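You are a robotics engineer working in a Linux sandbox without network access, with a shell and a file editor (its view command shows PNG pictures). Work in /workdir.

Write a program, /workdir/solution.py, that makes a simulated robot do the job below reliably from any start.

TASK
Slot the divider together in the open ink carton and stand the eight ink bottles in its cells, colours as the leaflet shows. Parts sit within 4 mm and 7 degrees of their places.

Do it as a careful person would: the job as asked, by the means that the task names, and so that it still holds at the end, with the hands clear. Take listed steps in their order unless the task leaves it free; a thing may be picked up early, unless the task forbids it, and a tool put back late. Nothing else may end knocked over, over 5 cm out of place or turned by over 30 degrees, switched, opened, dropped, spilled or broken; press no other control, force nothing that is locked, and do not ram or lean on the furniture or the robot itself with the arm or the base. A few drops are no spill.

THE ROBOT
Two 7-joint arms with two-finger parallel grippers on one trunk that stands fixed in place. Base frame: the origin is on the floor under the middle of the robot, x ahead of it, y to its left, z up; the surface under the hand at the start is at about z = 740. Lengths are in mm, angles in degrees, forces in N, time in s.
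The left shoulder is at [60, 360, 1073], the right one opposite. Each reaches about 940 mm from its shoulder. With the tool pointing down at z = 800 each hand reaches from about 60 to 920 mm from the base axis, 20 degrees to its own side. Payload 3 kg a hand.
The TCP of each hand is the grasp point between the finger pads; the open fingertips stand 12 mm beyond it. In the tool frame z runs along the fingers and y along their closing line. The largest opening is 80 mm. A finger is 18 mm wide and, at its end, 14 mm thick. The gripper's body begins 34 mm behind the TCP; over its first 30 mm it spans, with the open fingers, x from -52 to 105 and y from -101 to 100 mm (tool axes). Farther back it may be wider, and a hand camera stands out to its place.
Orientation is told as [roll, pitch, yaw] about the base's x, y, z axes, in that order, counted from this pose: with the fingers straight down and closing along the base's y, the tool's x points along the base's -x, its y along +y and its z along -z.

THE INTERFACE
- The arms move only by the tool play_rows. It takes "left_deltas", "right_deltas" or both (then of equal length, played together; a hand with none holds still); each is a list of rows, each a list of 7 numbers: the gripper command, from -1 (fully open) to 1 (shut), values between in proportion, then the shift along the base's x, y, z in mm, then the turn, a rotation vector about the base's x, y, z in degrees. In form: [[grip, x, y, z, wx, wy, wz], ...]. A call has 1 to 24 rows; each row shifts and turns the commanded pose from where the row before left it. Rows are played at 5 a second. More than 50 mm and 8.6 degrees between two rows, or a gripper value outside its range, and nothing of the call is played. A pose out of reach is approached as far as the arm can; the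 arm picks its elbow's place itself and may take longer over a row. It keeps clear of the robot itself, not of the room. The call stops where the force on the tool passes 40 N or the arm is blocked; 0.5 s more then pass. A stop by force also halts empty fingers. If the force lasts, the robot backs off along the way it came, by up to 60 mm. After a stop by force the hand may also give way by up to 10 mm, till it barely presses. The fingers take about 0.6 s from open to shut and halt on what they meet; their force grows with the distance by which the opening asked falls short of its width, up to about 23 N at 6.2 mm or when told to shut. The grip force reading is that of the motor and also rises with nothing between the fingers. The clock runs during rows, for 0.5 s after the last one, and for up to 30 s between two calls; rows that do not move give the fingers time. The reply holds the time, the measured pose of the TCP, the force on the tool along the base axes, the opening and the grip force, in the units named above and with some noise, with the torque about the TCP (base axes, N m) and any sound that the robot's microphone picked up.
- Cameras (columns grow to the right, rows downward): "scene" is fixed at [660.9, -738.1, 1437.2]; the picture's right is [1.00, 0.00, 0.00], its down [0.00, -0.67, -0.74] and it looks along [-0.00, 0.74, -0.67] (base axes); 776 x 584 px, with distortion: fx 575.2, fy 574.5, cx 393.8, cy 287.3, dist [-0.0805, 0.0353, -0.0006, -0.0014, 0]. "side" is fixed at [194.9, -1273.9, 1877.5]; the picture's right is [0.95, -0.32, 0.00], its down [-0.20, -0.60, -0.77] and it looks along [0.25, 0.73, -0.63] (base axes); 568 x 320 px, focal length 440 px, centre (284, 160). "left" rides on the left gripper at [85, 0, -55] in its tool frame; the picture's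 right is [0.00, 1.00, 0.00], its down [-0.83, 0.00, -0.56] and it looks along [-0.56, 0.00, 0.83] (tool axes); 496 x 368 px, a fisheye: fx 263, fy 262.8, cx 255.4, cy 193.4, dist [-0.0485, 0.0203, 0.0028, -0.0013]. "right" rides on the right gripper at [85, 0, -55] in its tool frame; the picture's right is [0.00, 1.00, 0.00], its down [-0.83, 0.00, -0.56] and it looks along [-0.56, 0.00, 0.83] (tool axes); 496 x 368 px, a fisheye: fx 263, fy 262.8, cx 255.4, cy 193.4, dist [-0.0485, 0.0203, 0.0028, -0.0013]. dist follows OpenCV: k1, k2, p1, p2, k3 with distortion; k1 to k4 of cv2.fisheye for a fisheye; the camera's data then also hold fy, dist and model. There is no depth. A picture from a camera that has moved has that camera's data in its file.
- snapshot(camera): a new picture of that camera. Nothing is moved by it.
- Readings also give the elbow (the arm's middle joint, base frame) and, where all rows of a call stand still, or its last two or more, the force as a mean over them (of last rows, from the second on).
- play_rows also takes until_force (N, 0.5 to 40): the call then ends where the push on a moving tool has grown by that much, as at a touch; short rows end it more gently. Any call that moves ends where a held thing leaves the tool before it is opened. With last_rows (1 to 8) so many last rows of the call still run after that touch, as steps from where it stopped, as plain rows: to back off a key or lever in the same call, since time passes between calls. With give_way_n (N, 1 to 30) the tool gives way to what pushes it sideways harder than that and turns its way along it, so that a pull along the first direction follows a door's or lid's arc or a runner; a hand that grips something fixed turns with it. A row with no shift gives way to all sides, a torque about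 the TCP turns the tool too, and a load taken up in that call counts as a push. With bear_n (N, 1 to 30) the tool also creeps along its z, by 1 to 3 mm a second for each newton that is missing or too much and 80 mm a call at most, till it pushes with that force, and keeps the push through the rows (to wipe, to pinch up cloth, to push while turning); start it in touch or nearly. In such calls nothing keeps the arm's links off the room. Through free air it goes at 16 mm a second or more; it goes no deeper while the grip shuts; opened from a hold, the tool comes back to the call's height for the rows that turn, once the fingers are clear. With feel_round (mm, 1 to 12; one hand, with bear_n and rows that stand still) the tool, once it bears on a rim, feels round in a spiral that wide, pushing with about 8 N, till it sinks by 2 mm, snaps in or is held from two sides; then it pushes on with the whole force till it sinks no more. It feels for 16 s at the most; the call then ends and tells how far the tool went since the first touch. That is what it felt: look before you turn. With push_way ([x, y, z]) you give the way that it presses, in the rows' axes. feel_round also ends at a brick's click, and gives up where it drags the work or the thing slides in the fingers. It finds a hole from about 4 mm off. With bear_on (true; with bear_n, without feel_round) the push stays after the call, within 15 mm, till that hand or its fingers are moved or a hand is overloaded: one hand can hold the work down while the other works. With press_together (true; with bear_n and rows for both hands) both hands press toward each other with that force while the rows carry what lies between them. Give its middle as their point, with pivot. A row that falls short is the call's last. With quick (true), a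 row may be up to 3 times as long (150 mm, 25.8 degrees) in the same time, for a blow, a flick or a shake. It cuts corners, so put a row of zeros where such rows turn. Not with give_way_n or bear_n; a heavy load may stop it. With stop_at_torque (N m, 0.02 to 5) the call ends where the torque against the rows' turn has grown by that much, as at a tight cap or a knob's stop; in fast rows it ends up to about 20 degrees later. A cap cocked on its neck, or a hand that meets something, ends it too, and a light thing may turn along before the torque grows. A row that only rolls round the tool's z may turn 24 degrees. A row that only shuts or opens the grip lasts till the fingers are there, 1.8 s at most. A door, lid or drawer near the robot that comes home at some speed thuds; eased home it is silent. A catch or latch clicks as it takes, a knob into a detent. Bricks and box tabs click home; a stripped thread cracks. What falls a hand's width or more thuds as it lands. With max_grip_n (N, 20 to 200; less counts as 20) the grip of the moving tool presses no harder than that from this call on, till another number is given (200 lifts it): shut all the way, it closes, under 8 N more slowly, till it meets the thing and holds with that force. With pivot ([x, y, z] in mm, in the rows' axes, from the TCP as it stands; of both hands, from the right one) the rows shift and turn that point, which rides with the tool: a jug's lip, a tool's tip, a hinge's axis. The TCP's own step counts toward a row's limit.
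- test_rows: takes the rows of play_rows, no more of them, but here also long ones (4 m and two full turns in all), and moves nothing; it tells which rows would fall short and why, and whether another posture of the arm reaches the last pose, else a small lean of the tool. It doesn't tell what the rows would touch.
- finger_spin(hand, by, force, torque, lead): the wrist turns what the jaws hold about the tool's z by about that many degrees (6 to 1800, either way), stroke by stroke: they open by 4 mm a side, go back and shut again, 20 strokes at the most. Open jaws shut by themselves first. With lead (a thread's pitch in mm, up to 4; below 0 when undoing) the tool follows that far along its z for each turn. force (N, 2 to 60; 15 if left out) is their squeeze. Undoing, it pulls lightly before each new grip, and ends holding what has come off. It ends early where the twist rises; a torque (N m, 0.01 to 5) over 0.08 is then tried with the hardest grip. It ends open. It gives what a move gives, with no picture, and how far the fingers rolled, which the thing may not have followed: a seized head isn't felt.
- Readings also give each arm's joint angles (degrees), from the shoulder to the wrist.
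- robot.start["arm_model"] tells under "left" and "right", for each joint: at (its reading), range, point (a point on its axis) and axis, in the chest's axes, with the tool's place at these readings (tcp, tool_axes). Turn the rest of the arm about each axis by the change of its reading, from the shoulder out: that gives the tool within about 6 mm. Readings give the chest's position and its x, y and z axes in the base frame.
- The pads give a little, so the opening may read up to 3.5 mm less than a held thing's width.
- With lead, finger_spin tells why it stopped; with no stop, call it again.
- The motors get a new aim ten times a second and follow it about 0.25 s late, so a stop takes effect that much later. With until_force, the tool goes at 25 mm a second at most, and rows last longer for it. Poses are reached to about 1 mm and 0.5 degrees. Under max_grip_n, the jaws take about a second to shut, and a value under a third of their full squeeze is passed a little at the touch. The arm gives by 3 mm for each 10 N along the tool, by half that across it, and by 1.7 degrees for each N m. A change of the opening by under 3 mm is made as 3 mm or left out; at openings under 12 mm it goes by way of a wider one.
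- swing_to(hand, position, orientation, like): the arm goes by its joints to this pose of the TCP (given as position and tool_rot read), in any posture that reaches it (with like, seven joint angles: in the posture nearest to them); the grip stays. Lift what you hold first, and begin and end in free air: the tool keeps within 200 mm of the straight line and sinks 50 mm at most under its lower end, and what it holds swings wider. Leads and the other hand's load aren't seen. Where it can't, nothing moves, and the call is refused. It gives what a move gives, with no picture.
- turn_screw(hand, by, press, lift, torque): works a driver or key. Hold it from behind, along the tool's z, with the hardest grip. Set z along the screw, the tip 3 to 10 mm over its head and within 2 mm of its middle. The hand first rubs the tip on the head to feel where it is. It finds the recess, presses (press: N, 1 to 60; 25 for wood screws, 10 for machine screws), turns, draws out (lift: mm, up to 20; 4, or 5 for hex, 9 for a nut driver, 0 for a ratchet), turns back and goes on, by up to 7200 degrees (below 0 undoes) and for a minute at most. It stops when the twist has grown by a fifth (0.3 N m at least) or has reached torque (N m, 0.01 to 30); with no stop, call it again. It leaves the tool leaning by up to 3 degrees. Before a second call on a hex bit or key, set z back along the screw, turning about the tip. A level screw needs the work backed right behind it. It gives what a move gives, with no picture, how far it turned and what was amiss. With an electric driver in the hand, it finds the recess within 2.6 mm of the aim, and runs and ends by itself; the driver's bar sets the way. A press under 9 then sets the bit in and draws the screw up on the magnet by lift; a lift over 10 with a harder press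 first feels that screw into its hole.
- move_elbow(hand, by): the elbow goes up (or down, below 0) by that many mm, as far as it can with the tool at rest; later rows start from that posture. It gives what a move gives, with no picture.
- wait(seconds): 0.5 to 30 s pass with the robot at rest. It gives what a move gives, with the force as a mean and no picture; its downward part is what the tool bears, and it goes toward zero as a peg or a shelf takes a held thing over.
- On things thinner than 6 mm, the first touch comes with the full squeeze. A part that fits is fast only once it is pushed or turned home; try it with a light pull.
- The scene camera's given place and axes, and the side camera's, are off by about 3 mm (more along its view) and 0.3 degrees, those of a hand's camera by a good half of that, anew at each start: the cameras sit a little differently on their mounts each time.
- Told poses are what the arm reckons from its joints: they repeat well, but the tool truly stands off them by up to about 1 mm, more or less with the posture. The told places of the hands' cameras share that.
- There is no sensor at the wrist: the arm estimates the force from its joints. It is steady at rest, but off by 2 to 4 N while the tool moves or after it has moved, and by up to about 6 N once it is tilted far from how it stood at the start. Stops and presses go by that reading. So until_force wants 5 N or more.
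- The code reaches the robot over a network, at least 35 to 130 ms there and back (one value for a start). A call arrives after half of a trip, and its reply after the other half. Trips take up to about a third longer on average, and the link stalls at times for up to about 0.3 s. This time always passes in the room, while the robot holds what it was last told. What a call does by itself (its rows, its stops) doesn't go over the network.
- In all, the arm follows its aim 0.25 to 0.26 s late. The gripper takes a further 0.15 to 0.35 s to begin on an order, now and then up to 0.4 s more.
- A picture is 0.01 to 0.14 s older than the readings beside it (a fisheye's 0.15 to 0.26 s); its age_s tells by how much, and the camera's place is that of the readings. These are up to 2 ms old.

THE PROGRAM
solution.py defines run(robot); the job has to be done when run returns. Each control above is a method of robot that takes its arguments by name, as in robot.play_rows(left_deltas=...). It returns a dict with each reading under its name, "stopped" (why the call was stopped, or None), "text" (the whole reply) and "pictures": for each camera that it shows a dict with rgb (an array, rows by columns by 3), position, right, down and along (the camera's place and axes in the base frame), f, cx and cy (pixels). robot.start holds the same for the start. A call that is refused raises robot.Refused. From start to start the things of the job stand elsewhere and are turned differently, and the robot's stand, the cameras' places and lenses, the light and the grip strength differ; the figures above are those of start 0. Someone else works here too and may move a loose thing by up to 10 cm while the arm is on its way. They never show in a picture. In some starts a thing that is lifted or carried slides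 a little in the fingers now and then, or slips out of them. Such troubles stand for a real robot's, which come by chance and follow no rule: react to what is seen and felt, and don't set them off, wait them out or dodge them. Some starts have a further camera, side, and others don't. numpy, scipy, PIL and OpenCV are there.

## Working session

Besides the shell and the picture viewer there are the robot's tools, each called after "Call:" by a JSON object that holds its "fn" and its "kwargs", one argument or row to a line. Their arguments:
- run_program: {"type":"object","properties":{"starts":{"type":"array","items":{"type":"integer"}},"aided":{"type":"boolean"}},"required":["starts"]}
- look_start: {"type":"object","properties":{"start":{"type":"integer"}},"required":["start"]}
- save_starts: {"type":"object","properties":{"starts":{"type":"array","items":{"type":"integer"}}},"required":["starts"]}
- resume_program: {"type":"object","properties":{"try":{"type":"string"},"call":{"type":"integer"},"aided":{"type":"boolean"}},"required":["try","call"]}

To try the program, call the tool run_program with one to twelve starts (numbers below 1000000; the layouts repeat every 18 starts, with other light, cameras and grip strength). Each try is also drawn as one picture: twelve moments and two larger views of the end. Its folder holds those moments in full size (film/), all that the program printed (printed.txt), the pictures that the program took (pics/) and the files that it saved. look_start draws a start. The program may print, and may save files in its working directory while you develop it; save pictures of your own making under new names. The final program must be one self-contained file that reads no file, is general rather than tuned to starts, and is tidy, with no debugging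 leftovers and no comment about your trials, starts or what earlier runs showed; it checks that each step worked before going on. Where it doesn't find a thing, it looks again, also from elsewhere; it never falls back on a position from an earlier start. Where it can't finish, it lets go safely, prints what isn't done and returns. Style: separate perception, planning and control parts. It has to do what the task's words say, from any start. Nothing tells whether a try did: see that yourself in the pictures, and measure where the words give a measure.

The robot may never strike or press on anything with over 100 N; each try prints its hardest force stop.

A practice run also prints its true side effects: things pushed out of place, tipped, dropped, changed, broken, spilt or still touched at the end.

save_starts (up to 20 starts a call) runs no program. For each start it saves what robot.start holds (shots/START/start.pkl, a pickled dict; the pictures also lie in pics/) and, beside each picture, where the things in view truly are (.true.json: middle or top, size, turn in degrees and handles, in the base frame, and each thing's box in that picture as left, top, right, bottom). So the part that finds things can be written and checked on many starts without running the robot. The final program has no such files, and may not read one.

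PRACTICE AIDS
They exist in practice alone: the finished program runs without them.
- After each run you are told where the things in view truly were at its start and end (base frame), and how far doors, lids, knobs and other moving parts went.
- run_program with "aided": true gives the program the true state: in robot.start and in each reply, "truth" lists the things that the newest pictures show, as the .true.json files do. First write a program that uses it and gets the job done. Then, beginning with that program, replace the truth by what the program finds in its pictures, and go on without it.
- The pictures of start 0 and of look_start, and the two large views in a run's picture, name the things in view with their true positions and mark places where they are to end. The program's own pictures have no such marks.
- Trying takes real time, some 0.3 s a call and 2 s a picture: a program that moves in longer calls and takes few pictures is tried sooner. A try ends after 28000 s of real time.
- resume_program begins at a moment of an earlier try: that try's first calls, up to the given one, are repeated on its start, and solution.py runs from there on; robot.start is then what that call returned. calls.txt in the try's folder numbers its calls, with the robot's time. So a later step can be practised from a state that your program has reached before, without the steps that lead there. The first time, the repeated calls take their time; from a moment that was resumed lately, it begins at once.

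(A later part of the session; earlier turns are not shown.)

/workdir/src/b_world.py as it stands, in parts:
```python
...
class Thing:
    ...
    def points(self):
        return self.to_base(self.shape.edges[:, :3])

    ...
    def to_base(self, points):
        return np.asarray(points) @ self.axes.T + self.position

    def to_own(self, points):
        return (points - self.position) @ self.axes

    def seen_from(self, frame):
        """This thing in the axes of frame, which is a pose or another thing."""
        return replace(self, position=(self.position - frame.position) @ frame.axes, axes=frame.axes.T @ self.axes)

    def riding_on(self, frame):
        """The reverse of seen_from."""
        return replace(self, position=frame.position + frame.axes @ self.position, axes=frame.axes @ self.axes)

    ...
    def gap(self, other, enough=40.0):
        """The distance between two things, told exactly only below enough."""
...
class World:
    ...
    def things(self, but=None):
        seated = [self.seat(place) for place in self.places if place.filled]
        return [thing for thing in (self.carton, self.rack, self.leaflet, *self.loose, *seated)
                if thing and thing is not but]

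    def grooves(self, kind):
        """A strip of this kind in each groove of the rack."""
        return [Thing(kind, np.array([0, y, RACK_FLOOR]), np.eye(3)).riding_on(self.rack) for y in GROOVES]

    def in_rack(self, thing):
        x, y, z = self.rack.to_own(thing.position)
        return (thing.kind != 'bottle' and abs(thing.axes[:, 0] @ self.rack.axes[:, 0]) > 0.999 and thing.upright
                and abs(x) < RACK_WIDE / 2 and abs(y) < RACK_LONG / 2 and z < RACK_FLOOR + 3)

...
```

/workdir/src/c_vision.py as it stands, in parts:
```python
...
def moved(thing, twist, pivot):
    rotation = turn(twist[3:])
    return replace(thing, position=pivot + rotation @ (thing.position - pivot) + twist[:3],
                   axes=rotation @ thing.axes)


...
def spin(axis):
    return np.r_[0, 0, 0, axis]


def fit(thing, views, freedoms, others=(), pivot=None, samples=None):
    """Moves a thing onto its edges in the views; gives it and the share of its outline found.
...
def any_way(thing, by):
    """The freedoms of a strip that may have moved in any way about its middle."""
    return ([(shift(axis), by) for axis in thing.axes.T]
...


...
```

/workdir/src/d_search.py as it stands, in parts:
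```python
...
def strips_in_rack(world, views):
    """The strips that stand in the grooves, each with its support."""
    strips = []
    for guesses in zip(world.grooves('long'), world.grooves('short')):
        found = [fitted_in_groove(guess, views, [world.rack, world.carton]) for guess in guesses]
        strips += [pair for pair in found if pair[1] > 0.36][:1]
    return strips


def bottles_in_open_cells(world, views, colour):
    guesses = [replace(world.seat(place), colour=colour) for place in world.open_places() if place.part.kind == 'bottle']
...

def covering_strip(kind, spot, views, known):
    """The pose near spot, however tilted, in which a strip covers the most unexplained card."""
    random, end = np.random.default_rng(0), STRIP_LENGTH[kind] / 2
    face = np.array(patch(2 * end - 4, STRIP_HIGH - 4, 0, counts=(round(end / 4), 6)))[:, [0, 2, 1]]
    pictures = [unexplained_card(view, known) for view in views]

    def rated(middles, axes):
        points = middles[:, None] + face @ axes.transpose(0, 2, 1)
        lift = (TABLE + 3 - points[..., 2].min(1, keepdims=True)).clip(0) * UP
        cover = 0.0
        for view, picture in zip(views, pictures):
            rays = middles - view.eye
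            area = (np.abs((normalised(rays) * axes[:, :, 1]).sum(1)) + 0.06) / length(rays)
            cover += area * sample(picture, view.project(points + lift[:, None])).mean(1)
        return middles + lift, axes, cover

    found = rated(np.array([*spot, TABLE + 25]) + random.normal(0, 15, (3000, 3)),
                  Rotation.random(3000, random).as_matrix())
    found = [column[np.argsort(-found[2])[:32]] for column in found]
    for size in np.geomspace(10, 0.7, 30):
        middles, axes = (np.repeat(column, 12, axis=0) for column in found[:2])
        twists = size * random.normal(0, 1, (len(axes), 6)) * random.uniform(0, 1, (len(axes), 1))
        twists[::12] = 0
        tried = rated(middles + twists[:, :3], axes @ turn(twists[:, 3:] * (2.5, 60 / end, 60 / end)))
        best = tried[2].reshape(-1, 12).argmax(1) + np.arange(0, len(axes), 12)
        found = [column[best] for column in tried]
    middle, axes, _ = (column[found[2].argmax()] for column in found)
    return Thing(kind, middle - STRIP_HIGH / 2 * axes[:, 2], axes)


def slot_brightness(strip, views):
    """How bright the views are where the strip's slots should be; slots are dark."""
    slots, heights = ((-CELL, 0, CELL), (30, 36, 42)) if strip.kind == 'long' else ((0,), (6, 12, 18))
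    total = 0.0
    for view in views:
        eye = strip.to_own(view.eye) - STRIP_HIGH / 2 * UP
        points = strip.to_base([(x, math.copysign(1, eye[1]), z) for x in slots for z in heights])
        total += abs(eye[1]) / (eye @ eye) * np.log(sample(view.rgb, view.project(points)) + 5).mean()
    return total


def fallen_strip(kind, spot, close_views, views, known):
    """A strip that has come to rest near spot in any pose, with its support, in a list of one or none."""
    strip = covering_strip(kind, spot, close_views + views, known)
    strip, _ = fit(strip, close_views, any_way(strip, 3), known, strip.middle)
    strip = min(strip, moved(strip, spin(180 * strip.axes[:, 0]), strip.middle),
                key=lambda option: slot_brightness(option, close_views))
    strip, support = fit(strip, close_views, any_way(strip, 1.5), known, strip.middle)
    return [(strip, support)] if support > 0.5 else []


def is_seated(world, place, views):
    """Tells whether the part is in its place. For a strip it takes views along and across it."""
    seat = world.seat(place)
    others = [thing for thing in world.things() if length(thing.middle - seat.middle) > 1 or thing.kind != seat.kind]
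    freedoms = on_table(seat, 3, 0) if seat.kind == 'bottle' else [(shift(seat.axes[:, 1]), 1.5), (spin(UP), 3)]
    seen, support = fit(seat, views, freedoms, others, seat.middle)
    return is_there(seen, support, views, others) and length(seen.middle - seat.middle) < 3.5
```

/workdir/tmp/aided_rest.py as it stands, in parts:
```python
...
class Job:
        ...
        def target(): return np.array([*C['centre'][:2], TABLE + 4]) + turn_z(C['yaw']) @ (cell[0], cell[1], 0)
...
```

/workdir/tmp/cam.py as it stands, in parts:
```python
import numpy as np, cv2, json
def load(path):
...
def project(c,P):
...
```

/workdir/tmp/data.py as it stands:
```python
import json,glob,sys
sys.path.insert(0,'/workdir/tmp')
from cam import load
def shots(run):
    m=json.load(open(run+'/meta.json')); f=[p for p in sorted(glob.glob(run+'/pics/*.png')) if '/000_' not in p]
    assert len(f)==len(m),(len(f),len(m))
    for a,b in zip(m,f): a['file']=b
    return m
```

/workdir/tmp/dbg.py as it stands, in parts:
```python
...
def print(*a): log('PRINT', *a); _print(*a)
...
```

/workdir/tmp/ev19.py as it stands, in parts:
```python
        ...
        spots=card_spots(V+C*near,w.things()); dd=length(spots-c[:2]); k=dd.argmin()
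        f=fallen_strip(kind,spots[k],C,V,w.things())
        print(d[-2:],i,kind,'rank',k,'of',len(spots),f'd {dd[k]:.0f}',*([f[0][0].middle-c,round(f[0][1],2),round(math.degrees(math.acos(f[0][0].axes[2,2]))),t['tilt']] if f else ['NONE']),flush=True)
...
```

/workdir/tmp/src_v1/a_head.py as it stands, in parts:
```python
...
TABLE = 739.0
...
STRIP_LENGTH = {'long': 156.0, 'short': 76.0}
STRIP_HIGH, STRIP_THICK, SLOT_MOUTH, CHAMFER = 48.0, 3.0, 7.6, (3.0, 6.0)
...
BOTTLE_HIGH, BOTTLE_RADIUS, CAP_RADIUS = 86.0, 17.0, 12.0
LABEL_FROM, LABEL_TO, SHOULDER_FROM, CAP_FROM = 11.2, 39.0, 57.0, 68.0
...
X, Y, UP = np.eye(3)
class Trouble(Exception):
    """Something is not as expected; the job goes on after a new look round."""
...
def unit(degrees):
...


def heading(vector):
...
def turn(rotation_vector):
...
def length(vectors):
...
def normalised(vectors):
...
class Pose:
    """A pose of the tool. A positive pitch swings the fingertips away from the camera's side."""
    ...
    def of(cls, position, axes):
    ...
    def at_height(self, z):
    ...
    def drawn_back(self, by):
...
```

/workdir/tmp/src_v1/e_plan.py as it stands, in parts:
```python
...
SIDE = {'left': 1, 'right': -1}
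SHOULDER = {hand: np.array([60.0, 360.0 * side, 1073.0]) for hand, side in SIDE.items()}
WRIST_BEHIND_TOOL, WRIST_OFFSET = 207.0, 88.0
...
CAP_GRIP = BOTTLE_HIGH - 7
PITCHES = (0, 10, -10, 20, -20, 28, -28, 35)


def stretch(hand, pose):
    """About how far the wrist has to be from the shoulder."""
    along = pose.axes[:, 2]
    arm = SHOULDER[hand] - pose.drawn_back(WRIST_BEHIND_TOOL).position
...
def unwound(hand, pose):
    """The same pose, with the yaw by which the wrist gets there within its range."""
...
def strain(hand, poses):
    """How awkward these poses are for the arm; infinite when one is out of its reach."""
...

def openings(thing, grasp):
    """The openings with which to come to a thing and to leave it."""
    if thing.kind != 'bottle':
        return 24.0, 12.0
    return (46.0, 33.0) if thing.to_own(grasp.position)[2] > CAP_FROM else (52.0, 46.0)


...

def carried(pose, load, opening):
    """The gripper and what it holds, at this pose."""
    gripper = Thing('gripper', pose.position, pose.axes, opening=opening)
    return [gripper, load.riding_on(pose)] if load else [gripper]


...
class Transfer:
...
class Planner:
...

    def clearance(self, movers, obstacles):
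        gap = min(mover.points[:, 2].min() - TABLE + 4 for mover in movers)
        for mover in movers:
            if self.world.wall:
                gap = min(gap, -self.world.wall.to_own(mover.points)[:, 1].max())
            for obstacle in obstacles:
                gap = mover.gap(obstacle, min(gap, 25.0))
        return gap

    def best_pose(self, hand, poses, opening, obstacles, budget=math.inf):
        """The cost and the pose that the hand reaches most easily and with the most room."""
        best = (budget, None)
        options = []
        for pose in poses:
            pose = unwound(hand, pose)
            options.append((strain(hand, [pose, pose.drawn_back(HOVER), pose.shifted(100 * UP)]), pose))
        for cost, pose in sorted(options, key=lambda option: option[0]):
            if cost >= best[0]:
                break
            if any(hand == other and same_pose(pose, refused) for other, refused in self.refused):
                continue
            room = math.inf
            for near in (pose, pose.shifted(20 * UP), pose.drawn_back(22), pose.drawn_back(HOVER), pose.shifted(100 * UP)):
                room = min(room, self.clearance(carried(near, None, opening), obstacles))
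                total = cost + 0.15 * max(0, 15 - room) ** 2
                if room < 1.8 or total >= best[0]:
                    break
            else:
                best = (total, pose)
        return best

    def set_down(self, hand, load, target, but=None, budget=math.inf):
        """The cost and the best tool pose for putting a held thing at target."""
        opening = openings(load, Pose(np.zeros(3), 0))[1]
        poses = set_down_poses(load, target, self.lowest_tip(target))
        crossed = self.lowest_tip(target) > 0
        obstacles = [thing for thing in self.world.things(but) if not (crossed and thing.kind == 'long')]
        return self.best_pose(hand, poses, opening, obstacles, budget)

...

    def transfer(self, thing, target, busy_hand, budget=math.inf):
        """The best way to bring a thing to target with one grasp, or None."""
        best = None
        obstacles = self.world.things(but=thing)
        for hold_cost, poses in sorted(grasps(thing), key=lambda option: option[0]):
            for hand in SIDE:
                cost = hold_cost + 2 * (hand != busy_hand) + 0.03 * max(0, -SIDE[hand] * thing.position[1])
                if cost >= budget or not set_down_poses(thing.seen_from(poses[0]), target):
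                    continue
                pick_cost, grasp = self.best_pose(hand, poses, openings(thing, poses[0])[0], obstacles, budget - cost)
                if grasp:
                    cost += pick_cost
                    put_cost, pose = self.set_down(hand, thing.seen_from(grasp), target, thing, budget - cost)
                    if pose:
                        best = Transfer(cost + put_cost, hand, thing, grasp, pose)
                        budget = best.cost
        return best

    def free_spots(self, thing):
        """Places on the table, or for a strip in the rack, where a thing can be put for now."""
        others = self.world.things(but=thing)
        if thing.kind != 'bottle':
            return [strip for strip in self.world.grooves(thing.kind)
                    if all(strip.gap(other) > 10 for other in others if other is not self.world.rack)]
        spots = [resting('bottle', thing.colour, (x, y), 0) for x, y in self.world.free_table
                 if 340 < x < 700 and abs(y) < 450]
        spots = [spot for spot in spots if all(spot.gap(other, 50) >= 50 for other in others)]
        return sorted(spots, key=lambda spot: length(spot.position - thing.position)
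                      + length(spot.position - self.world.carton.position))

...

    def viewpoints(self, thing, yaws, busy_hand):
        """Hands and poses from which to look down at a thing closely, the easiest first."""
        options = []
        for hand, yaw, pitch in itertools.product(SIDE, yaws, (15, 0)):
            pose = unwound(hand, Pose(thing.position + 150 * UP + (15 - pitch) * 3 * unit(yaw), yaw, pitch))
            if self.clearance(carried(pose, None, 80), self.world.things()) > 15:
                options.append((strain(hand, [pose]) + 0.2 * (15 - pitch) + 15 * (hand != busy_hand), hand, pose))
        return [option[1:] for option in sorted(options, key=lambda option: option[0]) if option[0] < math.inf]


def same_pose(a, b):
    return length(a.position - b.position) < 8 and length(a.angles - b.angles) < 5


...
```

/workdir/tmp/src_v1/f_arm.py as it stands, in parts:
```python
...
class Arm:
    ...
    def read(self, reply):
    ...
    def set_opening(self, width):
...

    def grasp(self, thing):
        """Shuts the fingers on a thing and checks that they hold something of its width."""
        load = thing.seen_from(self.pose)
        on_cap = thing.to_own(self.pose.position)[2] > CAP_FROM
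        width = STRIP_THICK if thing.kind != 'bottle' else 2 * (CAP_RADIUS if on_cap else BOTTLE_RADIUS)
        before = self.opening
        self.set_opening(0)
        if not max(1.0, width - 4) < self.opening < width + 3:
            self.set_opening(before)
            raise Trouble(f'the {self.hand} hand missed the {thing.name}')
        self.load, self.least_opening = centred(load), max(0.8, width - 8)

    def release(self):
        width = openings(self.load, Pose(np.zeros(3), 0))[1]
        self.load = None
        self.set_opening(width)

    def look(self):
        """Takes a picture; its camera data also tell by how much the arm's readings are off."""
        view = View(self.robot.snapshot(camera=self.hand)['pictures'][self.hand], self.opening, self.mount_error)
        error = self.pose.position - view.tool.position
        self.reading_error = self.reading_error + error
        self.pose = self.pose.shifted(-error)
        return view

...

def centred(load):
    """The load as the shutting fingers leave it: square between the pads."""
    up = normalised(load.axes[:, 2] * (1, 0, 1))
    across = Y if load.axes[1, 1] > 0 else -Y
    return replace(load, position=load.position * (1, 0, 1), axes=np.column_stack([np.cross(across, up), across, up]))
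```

```bash
cd /workdir && cat > tmp/ed.py <<'E'
def sub(f,a,b,n=1):
    s=open(f).read(); assert s.count(a)>=1,(f,a); open(f,'w').write(s.replace(a,b,n))
def cut(f,a,b,new):
    s=open(f).read(); i=s.index(a); j=s.index(b,i) if b else len(s); open(f,'w').write(s[:i]+new+s[j:])
E
PYTHONPATH=tmp python3 - <<'E'
from ed import *
f='src/d_search.py'
sub(f,'''def covering_strip(kind, spot, views, known):
    """The pose near spot, however tilted, in which a strip covers the most unexplained card."""''','''def covering_strips(kind, spot, views, known):
    """The few poses near spot, however tilted, in which a strip covers the most unexplained card."""''')
cut(f,"    middle, axes, _ = (column[found[2].argmax()]","def slot_brightness",'''    strips = []
    for middle, axes, _ in sorted(zip(*found), key=lambda entry: -entry[2]):
        if all(length(middle - other.middle) > 4 or abs(axes[:, 1] @ other.axes[:, 1]) < 0.98 for other in strips):
            strips.append(Thing(kind, middle - STRIP_HIGH / 2 * axes[:, 2], axes))
    return strips[:6]


''')
cut(f,"def fallen_strip(","def is_seated",'''def fallen_strips(kind, spot, close_views, views, known):
    """Strips that may have come to rest near spot in any pose, each with its support."""
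    found = []
    for strip in covering_strips(kind, spot, close_views + views, known):
        strip, _ = fit(strip, close_views, any_way(strip, 4), known, strip.middle)
        strip = min(strip, moved(strip, spin(180 * strip.axes[:, 0]), strip.middle),
                    key=lambda option: slot_brightness(option, close_views))
        found.append(fit(strip, close_views, any_way(strip, 2), known, strip.middle))
    return [pair for pair in found if pair[1] > 0.5]


''')

f='src/e_plan.py'
cut(f,'def openings(','def carried(','''def width_between_fingers(load):
    """The width of a thing, given in tool axes, where the fingers meet it."""
    if load.kind == 'bottle':
        return 2 * (CAP_RADIUS if load.to_own(np.zeros(3))[2] > CAP_FROM else BOTTLE_RADIUS)
    return (STRIP_LENGTH[load.kind], STRIP_THICK, STRIP_HIGH)[np.abs(load.axes[1]).argmax()]


def openings(load):
    """The openings with which to come to a thing, given in tool axes, and to leave it."""
    width = width_between_fingers(load)
    return min(80.0, width + (21 if width < STRIP_HIGH else 12)), min(80.0, width + 9)


def centred(load):
    """A thing, given in tool axes, as the shutting fingers leave it: square between the pads."""
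    if load.kind == 'bottle':
        across = Y - load.axes[1, 2] * load.axes[:, 2]
    else:
        across = max([*load.axes.T, *-load.axes.T], key=lambda axis: axis[1])
    correction = Rotation.align_vectors([Y], [across])[0].as_rotvec(degrees=True)
    load = moved(load, spin(correction), np.zeros(3))
    return replace(load, position=load.position - load.middle[1] * Y)


def bottle_grasps(bottle):
    """Ways to hold a bottle: each a cost and the tool poses that give that hold."""
    cap = bottle.to_base(CAP_GRIP * UP)
    if bottle.upright:
        for pitch in PITCHES:
            yield 0.7 * abs(pitch), [Pose(cap, bottle.yaw + yaw, pitch) for yaw in range(0, 360, 15)]
        return
    capward = heading(bottle.axes[:, 2])
    for pitch in (42, 48, 36):
        yield abs(pitch - 42), [Pose(cap + 2 * UP, capward, pitch)]
    for pitch, half in itertools.product((0, 15, -15), (0, 180)):
        yield abs(pitch), [Pose(bottle.to_base(35 * UP) + 3 * UP, capward + half, pitch)]


def top_grasps(strip, alongs=(0, 20, -20)):
    """Ways to hold a standing strip by its faces at its top edge."""
    for pitch, (depth, cost), along in itertools.product(PITCHES, ((3, 0), (0, 2), (-3, 6)), alongs):
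        top = strip.to_base((STRIP_HIGH - depth) * UP)
        yield (0.7 * abs(pitch) + cost + 0.4 * abs(along),
               [Pose(top + along * unit(yaw), yaw, pitch) for yaw in (strip.yaw, strip.yaw + 180)])


def fallen_grasps(strip):
    """Ways to hold a strip in any pose: by its faces, by its long edges or by its ends.

    The fingers are to feel their way on from these poses by FEEL_ON.
    """
    alongs = [x for x in OFF_MIDDLE if abs(x) < STRIP_LENGTH[strip.kind] / 2 - 9]
    grips = [(1, 2, (x, 0, z), 7.0) for x in alongs for z in (0, STRIP_HIGH)]
    grips += [(2, 1, (x, 0, STRIP_HIGH / 2), -1.5) for x in alongs]
    grips += [(0, 1, (0, 0, z), -1.5) for z in (14, 24, 34) if strip.kind == 'short']
    for (closing, over, point, overlap), sign, pitch in itertools.product(grips, (1, -1), (0, 15, -15, 30, -30)):
        across = sign * strip.axes[:, closing]
        axes = Pose(np.zeros(3), heading(across) - 90, 0, math.degrees(math.asin(across[2]))).axes @ turn(pitch * Y)
        inward = strip.axes[:, over] * math.copysign(1, strip.axes[:, over] @ axes[:, 2])
        pose = Pose.of(strip.to_base(point) - (np.abs(inward @ axes) @ FINGERTIP - overlap) * inward, axes)
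        gripper, = carried(pose.drawn_back(-FEEL_ON), None, openings(strip.seen_from(pose))[0])
        if pose.lean < 50 and inward @ axes[:, 2] > 0.5 and gripper.gap(strip) > 1:
            yield 0.5 * pose.lean + 0.1 * abs(point[0]) + 10 * (closing == 0), [pose]


def tip_depth(pose):
    """How far the fingertips reach below the TCP."""
    return np.abs(pose.axes[2]) @ FINGERTIP


def set_down_poses(load, target, lowest_tip=-math.inf):
    """The tool poses that bring a held thing to target, or as near over it as lowest_tip allows."""
    poses = []
    for degrees in range(0, 360, 15 if load.kind == 'bottle' else 180):
        axes = target.axes @ turn(degrees * UP) @ load.axes.T
        if axes[2, 2] < -0.5 and abs(axes[2, 1]) < 0.1:
            pose = Pose.of(target.position - axes @ load.position, axes)
            poses.append(pose.at_height(max(pose.position[2], lowest_tip + tip_depth(pose))))
    return poses


''')
sub(f,'''PITCHES = (0, 10, -10, 20, -20, 28, -28, 35)
''','''PITCHES = (0, 10, -10, 20, -20, 28, -28, 35)
OFF_MIDDLE = (0, 20, -20, 28, -28, 50, -50)
FINGERTIP = np.array([9.0, 0.0, 11.0])
FEEL_ON = 7.0
HAND_OVER_POINT = np.array([480.0, 0.0, 960.0])
''')
sub(f,'''SHOULDER = ''','''OTHER = {'left': 'right', 'right': 'left'}
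SHOULDER = ''')
sub(f,"        opening = openings(load, Pose(np.zeros(3), 0))[1]\n","        opening = openings(load)[1]\n")
cut(f,'    def transfer(self','    def free_spots','''    def hand_over(self, hand, load, budget=math.inf):
        """The cost and the poses of this hand and the other one for passing a held strip on."""
        best = (budget, None, None)
        giver = Thing('gripper', np.zeros(3), np.eye(3), opening=openings(load)[1])
        alongs = [x for x in OFF_MIDDLE if abs(x) < STRIP_LENGTH[load.kind] / 2 - 9]
        for hold_cost, holds in top_grasps(Thing(load.kind, np.zeros(3), np.eye(3)), alongs):
            for hold in holds if 0.3 * hold_cost < best[0] and hold.position[2] < STRIP_HIGH else ():
                hold = Pose.of(load.to_base(hold.position), load.axes @ hold.axes)
                room = min(giver.gap(*carried(hold.drawn_back(back), None, 24)) for back in (0, 30))
                apart, down = normalised(UP - hold.axes[:, 2]), normalised(UP + hold.axes[:, 2])
                for yaw in (0, 30, -30) if room > LEAST_HAND_GAP and hold.axes[2, 2] > -0.5 else ():
                    across = -SIDE[hand] * unit(90 + yaw)
                    axes = np.column_stack([across, -UP, np.cross(UP, across)]) @ [apart, down, np.cross(apart, down)]
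                    give = unwound(hand, Pose.of(HAND_OVER_POINT - axes @ load.middle, axes))
                    take = unwound(OTHER[hand], Pose.of(give.position + axes @ hold.position, axes @ hold.axes))
                    cost = (0.3 * hold_cost + 0.2 * give.lean + 0.02 * (40 - room) ** 2 + 0.1 * abs(yaw)
                            + strain(hand, [give]) + strain(OTHER[hand], [take]))
                    if cost < best[0] and not (self.is_refused(hand, give) or self.is_refused(OTHER[hand], take)):
                        best = (cost, give, take)
        return best

    def grasps(self, thing):
        if thing.kind == 'bottle':
            return bottle_grasps(thing)
        return top_grasps(thing) if self.world.in_rack(thing) else fallen_grasps(thing)

    def transfer(self, thing, target, busy_hand, budget=math.inf):
        """The best way to bring a thing with one grasp to target, or without one to the other hand."""
        best = None
        obstacles = self.world.things(but=thing)
        for hold_cost, poses in sorted(self.grasps(thing), key=lambda option: option[0]):
            load = centred(thing.seen_from(poses[0]))
            for hand in SIDE:
                cost = hold_cost + 2 * (hand != busy_hand) + 0.03 * max(0, -SIDE[hand] * thing.position[1])
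                if cost >= budget or target and not set_down_poses(load, target):
                    continue
                pick_cost, grasp = self.best_pose(hand, poses, openings(load)[0], obstacles, budget - cost)
                if grasp:
                    cost, held = cost + pick_cost, centred(thing.seen_from(grasp))
                    put_cost, pose, *_ = (self.set_down(hand, held, target, thing, budget - cost) if target else
                                          self.hand_over(hand, held, budget - cost))
                    if pose:
                        best = Transfer(cost + put_cost, hand, thing, grasp, pose)
                        budget = best.cost
        return best

''')
sub(f,'''            if any(hand == other and same_pose(pose, refused) for other, refused in self.refused):
''','''            if self.is_refused(hand, pose):
''')
sub(f,'''    def clearance(self''','''    def is_refused(self, hand, pose):
        return any(hand == other and same_pose(pose, refused) for other, refused in self.refused)

    def clearance(self''')
sub(f,"HAND_OVER_POINT = np.array([480.0, 0.0, 960.0])\n","HAND_OVER_POINT, LEAST_HAND_GAP = np.array([480.0, 0.0, 960.0]), 12.0\n")
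cut(f,'    def viewpoints','def same_pose','''    def viewpoints(self, spot, yaws, busy_hand):
        """Hands and poses from which to look down at a spot of the table closely, the easiest first."""
        options = []
        for hand, yaw, pitch in itertools.product(SIDE, yaws, (15, 0)):
            pose = Pose(np.array([*spot[:2], TABLE + 150]) + (15 - pitch) * 3 * unit(yaw), yaw, pitch)
            pose = unwound(hand, pose)
            if self.clearance(carried(pose, None, 80), self.world.things()) > 15:
                options.append((strain(hand, [pose]) + 0.2 * (15 - pitch) + 15 * (hand != busy_hand), hand, pose))
        return [option[1:] for option in sorted(options, key=lambda option: option[0]) if option[0] < math.inf]


''')

f='src/f_arm.py'
cut(f,'    def grasp(self','    def look(self','''    def grasp(self, thing):
        """Shuts the fingers on a thing and checks that they hold something of its width."""
        load = centred(thing.seen_from(self.pose))
        width, before = width_between_fingers(load), self.opening
        self.set_opening(0)
        if not max(1.0, width - 4) < self.opening < width + 3:
            self.set_opening(before)
            raise Trouble(f'the {self.hand} hand missed the {thing.name}')
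        self.load, self.least_opening = load, max(0.8, width - 8)

    def release(self):
        load, self.load = self.load, None
        self.set_opening(openings(load)[1])

''')
cut(f,'\n\ndef centred(',None,'')
E
cat > tmp/ev20.py <<'E'
from lib import *
import pickle,time
fp=lambda p:f'{np.round(p.position).tolist()} y{p.yaw:.0f} p{p.pitch:.0f} r{p.roll:.0f}'
for s,i,T in pickle.load(open('/workdir/tmp/fallen.pkl','rb')):
    T=[Thing(*x) for x in T]; w=World(); w.carton,w.rack,w.leaflet=T[:3]; w.loose=T[3:]; f=T[-1]; P=Planner(w); t0=time.time()
    tr=None
    for g in P.free_spots(f):
        tr=tr or P.transfer(f,g,'left')
    how='direct'
    if not tr: tr=P.transfer(f,None,'left'); how='handover'
    if not tr: print(s,i,f.kind,'NONE',len(list(fallen_grasps(f))),f.axes[2]); continue
    load=centred(f.seen_from(tr.grasp))
    print(s,i,f.kind,how,tr.hand,f'cost {tr.cost:.0f} w {width_between_fingers(load)} at',f.to_own(tr.grasp.position).round(),fp(tr.grasp),f'room {P.clearance(carried(tr.grasp,None,openings(load)[0]),w.things(but=f)):.1f} t {time.time()-t0:.1f}')
    if how=='handover':
        c,g,t=P.hand_over(tr.hand,load); st=load.riding_on(g)
        print('      give',fp(g),'take',fp(t),st.to_own(t.position).round(),f'gap {carried(g,None,70)[0].gap(carried(t,None,24)[0]):.0f}')
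E
cd tmp; sed -i 's/f=fallen_strip(kind,spots\[k\],C,V,w.things())/f=sorted(fallen_strips(kind,spots[k],C,V,w.things()),key=lambda p:-p[1])/' ev19.py; python3 ev19.py | grep -E "^(19 22|33 42|34 44|29 12|28 32)"; python3 ev20.py
```

```text
19 22 short rank 1 of 2 d 697 NONE
28 32 short rank 0 of 3 d 177 [ 53.31 145.43  14.67] 0.54 109 90
29 12 short rank 2 of 3 d 12 [ 1.73 -1.62  1.81] 0.77 7 7
33 42 MISSED short True
33 42 long rank 3 of 5 d 48 [-1.35 -0.29  1.31] 0.63 1 1
34 44 MISSED short True
34 44 short rank 0 of 1 d 15 [-1.66 -0.67  3.61] 0.63 61 62
19 32 short NONE 80 [-0.01 -1.    0.  ]
20 42 long direct left cost 6 w 3.0 at [-0.  0. 54.] [660.0, 297.0, 835.0] y61 p0 r-5 room 25.0 t 0.1
25 32 long NONE 66 [ 0.   -1.   -0.02]
26 12 short NONE 67 [0.19 0.58 0.79]Traceback (most recent call last):
  File "/workdir/tmp/ev20.py", line 10, in <module>
    if not tr: tr=P.transfer(f,None,'left'); how='handover'
                  ~~~~~~~~~~^^^^^^^^^^^^^^^
  File "solution", line 1164, in transfer
  File "solution", line 1130, in hand_over
UnboundLocalError: cannot access local variable 'hold' where it is not associated with a value
```

```bash
cd /workdir && PYTHONPATH=tmp python3 - <<'E'
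from ed import *
f='src/e_plan.py'
sub(f,'''def top_grasps(strip, alongs=(0, 20, -20)):''','''def top_grasps(strip, alongs=(0, 20, -20), depths=(3, 0, -3)):''')
sub(f,'''    for pitch, (depth, cost), along in itertools.product(PITCHES, ((3, 0), (0, 2), (-3, 6)), alongs):''','''    for pitch, depth, along in itertools.product(PITCHES, depths, alongs):''')
sub(f,"0.7 * abs(pitch) + cost + 0.4 * abs(along)","0.7 * abs(pitch) + (3 - depth) + 0.4 * abs(along)")
sub(f,"np.eye(3)), alongs):\n            for hold in holds if 0.3 * hold_cost < best[0] and hold.position[2] < STRIP_HIGH else ():","np.eye(3)), alongs, (3,)):\n            for hold in holds if 0.3 * hold_cost < best[0] else ():")
E
cd tmp; python3 ev20.py
```

```text
19 32 short NONE 80 [-0.01 -1.    0.  ]
20 42 long direct left cost 6 w 3.0 at [-0.  0. 54.] [660.0, 297.0, 835.0] y61 p0 r-5 room 25.0 t 0.1
25 32 long NONE 66 [ 0.   -1.   -0.02]
26 12 short NONE 67 [0.19 0.58 0.79]
26 22 short handover left cost 35 w 48.0 at [28. 15. 24.] [528.0, 178.0, 780.0] y-92 p-0 r0 room 7.0 t 2.1
      give [499.0, 23.0, 971.0] y-167 p-14 r47 take [462.0, -27.0, 974.0] y14 p-16 r47 [-28.  -0.  45.] gap 28
26 32 long handover left cost 30 w 48.0 at [ 20. -14.  24.] [609.0, 158.0, 800.0] y-95 p0 r-5 room 19.2 t 10.8
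      give [464.0, 15.0, 971.0] y-187 p7 r46 take [524.0, -29.0, 972.0] y-10 p10 r45 [-50.   0.  45.] gap 26
28 12 long NONE 67 [ 0.08 -0.77  0.63]
28 32 short handover left cost 51 w 76.0 at [-0. 15. 14.] [573.0, 261.0, 776.0] y3 p0 r8 room 3.0 t 2.2
      give [480.0, 17.0, 966.0] y-90 p-55 r0 take [480.0, -17.0, 972.0] y0 p0 r55 [ 0.  0. 45.] gap 27
28 42 short handover left cost 30 w 76.0 at [-0. 15. 24.] [418.0, 334.0, 766.0] y-176 p0 r1 room 13.6 t 1.7
      give [480.0, 8.0, 973.0] y-90 p-59 r0 take [480.0, -18.0, 971.0] y-0 p0 r59 [ 0.  0. 45.] gap 26
29 12 short NONE 56 [-0.01  0.12  0.99]
29 22 short handover left cost 42 w 76.0 at [  0. -14.  14.] [643.0, 227.0, 764.0] y-169 p-0 r1 room 7.0 t 3.6
      give [480.0, 17.0, 965.0] y-90 p-51 r-0 take [480.0, -16.0, 973.0] y0 p0 r51 [ 0. -0. 45.] gap 21
29 32 long NONE 67 [-0.07  0.87  0.49]
32 32 short handover right cost 71 w 76.0 at [-0. 13. 14.] [650.0, 54.0, 753.0] y109 p0 r-0 room 2.2 t 2.5
      give [477.0, -15.0, 962.0] y63 p-42 r19 take [468.0, 19.0, 979.0] y0 p0 r-45 [20.  0. 45.] gap 12
33 22 short handover left cost 38 w 48.0 at [-28. -13.  24.] [686.0, 96.0, 755.0] y27 p0 r-1 room 8.5 t 2.3
      give [505.0, 18.0, 959.0] y21 p19 r-41 take [465.0, -22.0, 982.0] y-0 p0 r45 [28. -0. 45.] gap 21
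33 32 short handover left cost 52 w 48.0 at [ 28. -13.  24.] [690.0, 306.0, 775.0] y-124 p0 r0 room 3.3 t 9.2
      give [457.0, 20.0, 958.0] y-26 p-24 r-39 take [491.0, -24.0, 984.0] y-0 p0 r45 [-28.  -0.  45.] gap 24
33 42 long direct left cost 3 w 3.0 at [-0. -0. 52.] [765.0, 190.0, 814.0] y44 p0 r-0 room 25.0 t 0.1
34 14 short NONE 74 [-0.   -0.77  0.63]
34 44 short direct left cost 34 w 76.0 at [-0. 16. 34.] [512.0, 189.0, 785.0] y20 p-15 r-0 room 10.9 t 0.2
```

```bash
cd /workdir/tmp && cat > ev21.py <<'E'
from lib import *
import pickle,time
fp=lambda p:f'y{p.yaw:.0f} p{p.pitch:.0f} r{p.roll:.0f}'
for s,i,T in pickle.load(open('/workdir/tmp/fallen.pkl','rb')):
    if (s,i) not in (('19',32),('25',32),('26',12),('28',12),('29',12),('29',32),('34',14)): continue
    T=[Thing(*x) for x in T]; w=World(); w.carton,w.rack,w.leaflet=T[:3]; w.loose=T[3:]; f=T[-1]; P=Planner(w)
    out=[]
    for c,(p,) in fallen_grasps(f):
        load=centred(f.seen_from(p)); g=carried(p,None,openings(load)[0])[0]
        gaps=[(g.gap(o),o.name) for o in w.things(but=f)]+[(g.points[:,2].min()-TABLE+4,'table')]
        out.append((min(gaps),width_between_fingers(load),f.to_own(p.position).round(),fp(p),[strain(h,[unwound(h,p)]) for h in SIDE],p,load))
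    print(s,i,f.kind,'axes z-row',f.axes[2],'mid',f.middle)
    for wd in (3,48,76):
        for o in sorted([o for o in out if o[1]==wd],key=lambda o:-o[0][0])[:2]: print('   ',wd,f'{o[0][0]:.1f}',o[0][1],o[2],o[3],np.round(o[4]),'ho',P.hand_over('left',o[6])[0], 'direct',len(set_down_poses(o[6],w.grooves(f.kind)[0])))
E
python3 ev21.py
```

```text
19 32 short axes z-row [-0.01 -1.    0.  ] mid [586.71  17.72 741.85]
    48 -6.6 short strip [-28. -13.  24.] y131 p0 r0 [10.  2.] ho 27.810210890342262 direct 0
    48 -6.7 short strip [-20. -13.  24.] y131 p0 r0 [10.  2.] ho 33.60559055416373 direct 0
    76 -0.2 red bottle [  0. -16.  24.] y-139 p30 r1 [2. 7.] ho inf direct 2
    76 -2.4 red bottle [  0. -14.  34.] y41 p-15 r-1 [2. 0.] ho inf direct 0
25 32 long axes z-row [ 0.   -1.   -0.02] mid [549.98 110.   739.93]
    48 0.5 black bottle [  0. -14.  24.] y-93 p15 r1 [ 1. inf] ho 25.90625884745169 direct 0
    48 0.5 black bottle [  0. -14.  24.] y87 p-15 r-1 [11.  1.] ho 26.91342861095082 direct 0
26 12 short axes z-row [0.19 0.58 0.79] mid [532.7  166.24 765.92]
    3 -1.8 long strip [28. -0. 55.] y116 p12 r37 [inf inf] ho inf direct 2
    3 -1.8 long strip [28. -0. 55.] y-64 p-12 r-37 [ 1. inf] ho inf direct 2
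    76 -1.0 carton [ 0. 15. 34.] y-177 p29 r-13 [3. 3.] ho inf direct 0
    76 -1.0 carton [ 0. 15. 34.] y3 p-29 r13 [1. 1.] ho inf direct 0
28 12 long axes z-row [ 0.08 -0.77  0.63] mid [579.   267.57 761.45]
    48 -0.6 blue bottle [  0. -13.  24.] y96 p0 r39 [ 9. inf] ho 31.5714852959143 direct 0
    48 -2.6 blue bottle [  0. -13.  24.] y-84 p0 r-39 [ 1. inf] ho 27.176626347639605 direct 0
29 12 short axes z-row [-0.01  0.12  0.99] mid [730.73 122.38 764.81]
    3 1.4 carton [-28.  -0.  54.] y-40 p-15 r7 [0. 7.] ho inf direct 2
    3 1.4 carton [-28.  -0.  54.] y140 p15 r-7 [12.  7.] ho inf direct 2
    76 4.7 short strip [-0. 15. 34.] y52 p30 r1 [ 1. inf] ho inf direct 2
    76 -2.0 short strip [-0. 15. 24.] y52 p30 r1 [ 1. inf] ho inf direct 2
29 32 long axes z-row [-0.07  0.87  0.49] mid [771.08 124.33 758.96]
    48 6.3 table [-28.  15.  24.] y99 p-26 r33 [inf inf] ho inf direct 0
    48 6.3 table [-28.  15.  24.] y-81 p26 r-33 [inf inf] ho inf direct 0
34 14 short axes z-row [-0.   -0.77  0.63] mid [523.24 168.46 764.35]
    48 -14.4 long strip [ 20. -16.  24.] y130 p23 r43 [inf inf] ho 26.19800836861757 direct 0
    48 -14.4 long strip [ 20. -16.  24.] y-50 p-23 r-43 [ 1. inf] ho 23.953138933540423 direct 0
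    76 9.9 short strip [  0. -16.  34.] y20 p0 r-0 [1. 1.] ho inf direct 2
    76 9.9 short strip [  0. -16.  34.] y-160 p0 r0 [3. 3.] ho inf direct 2
```

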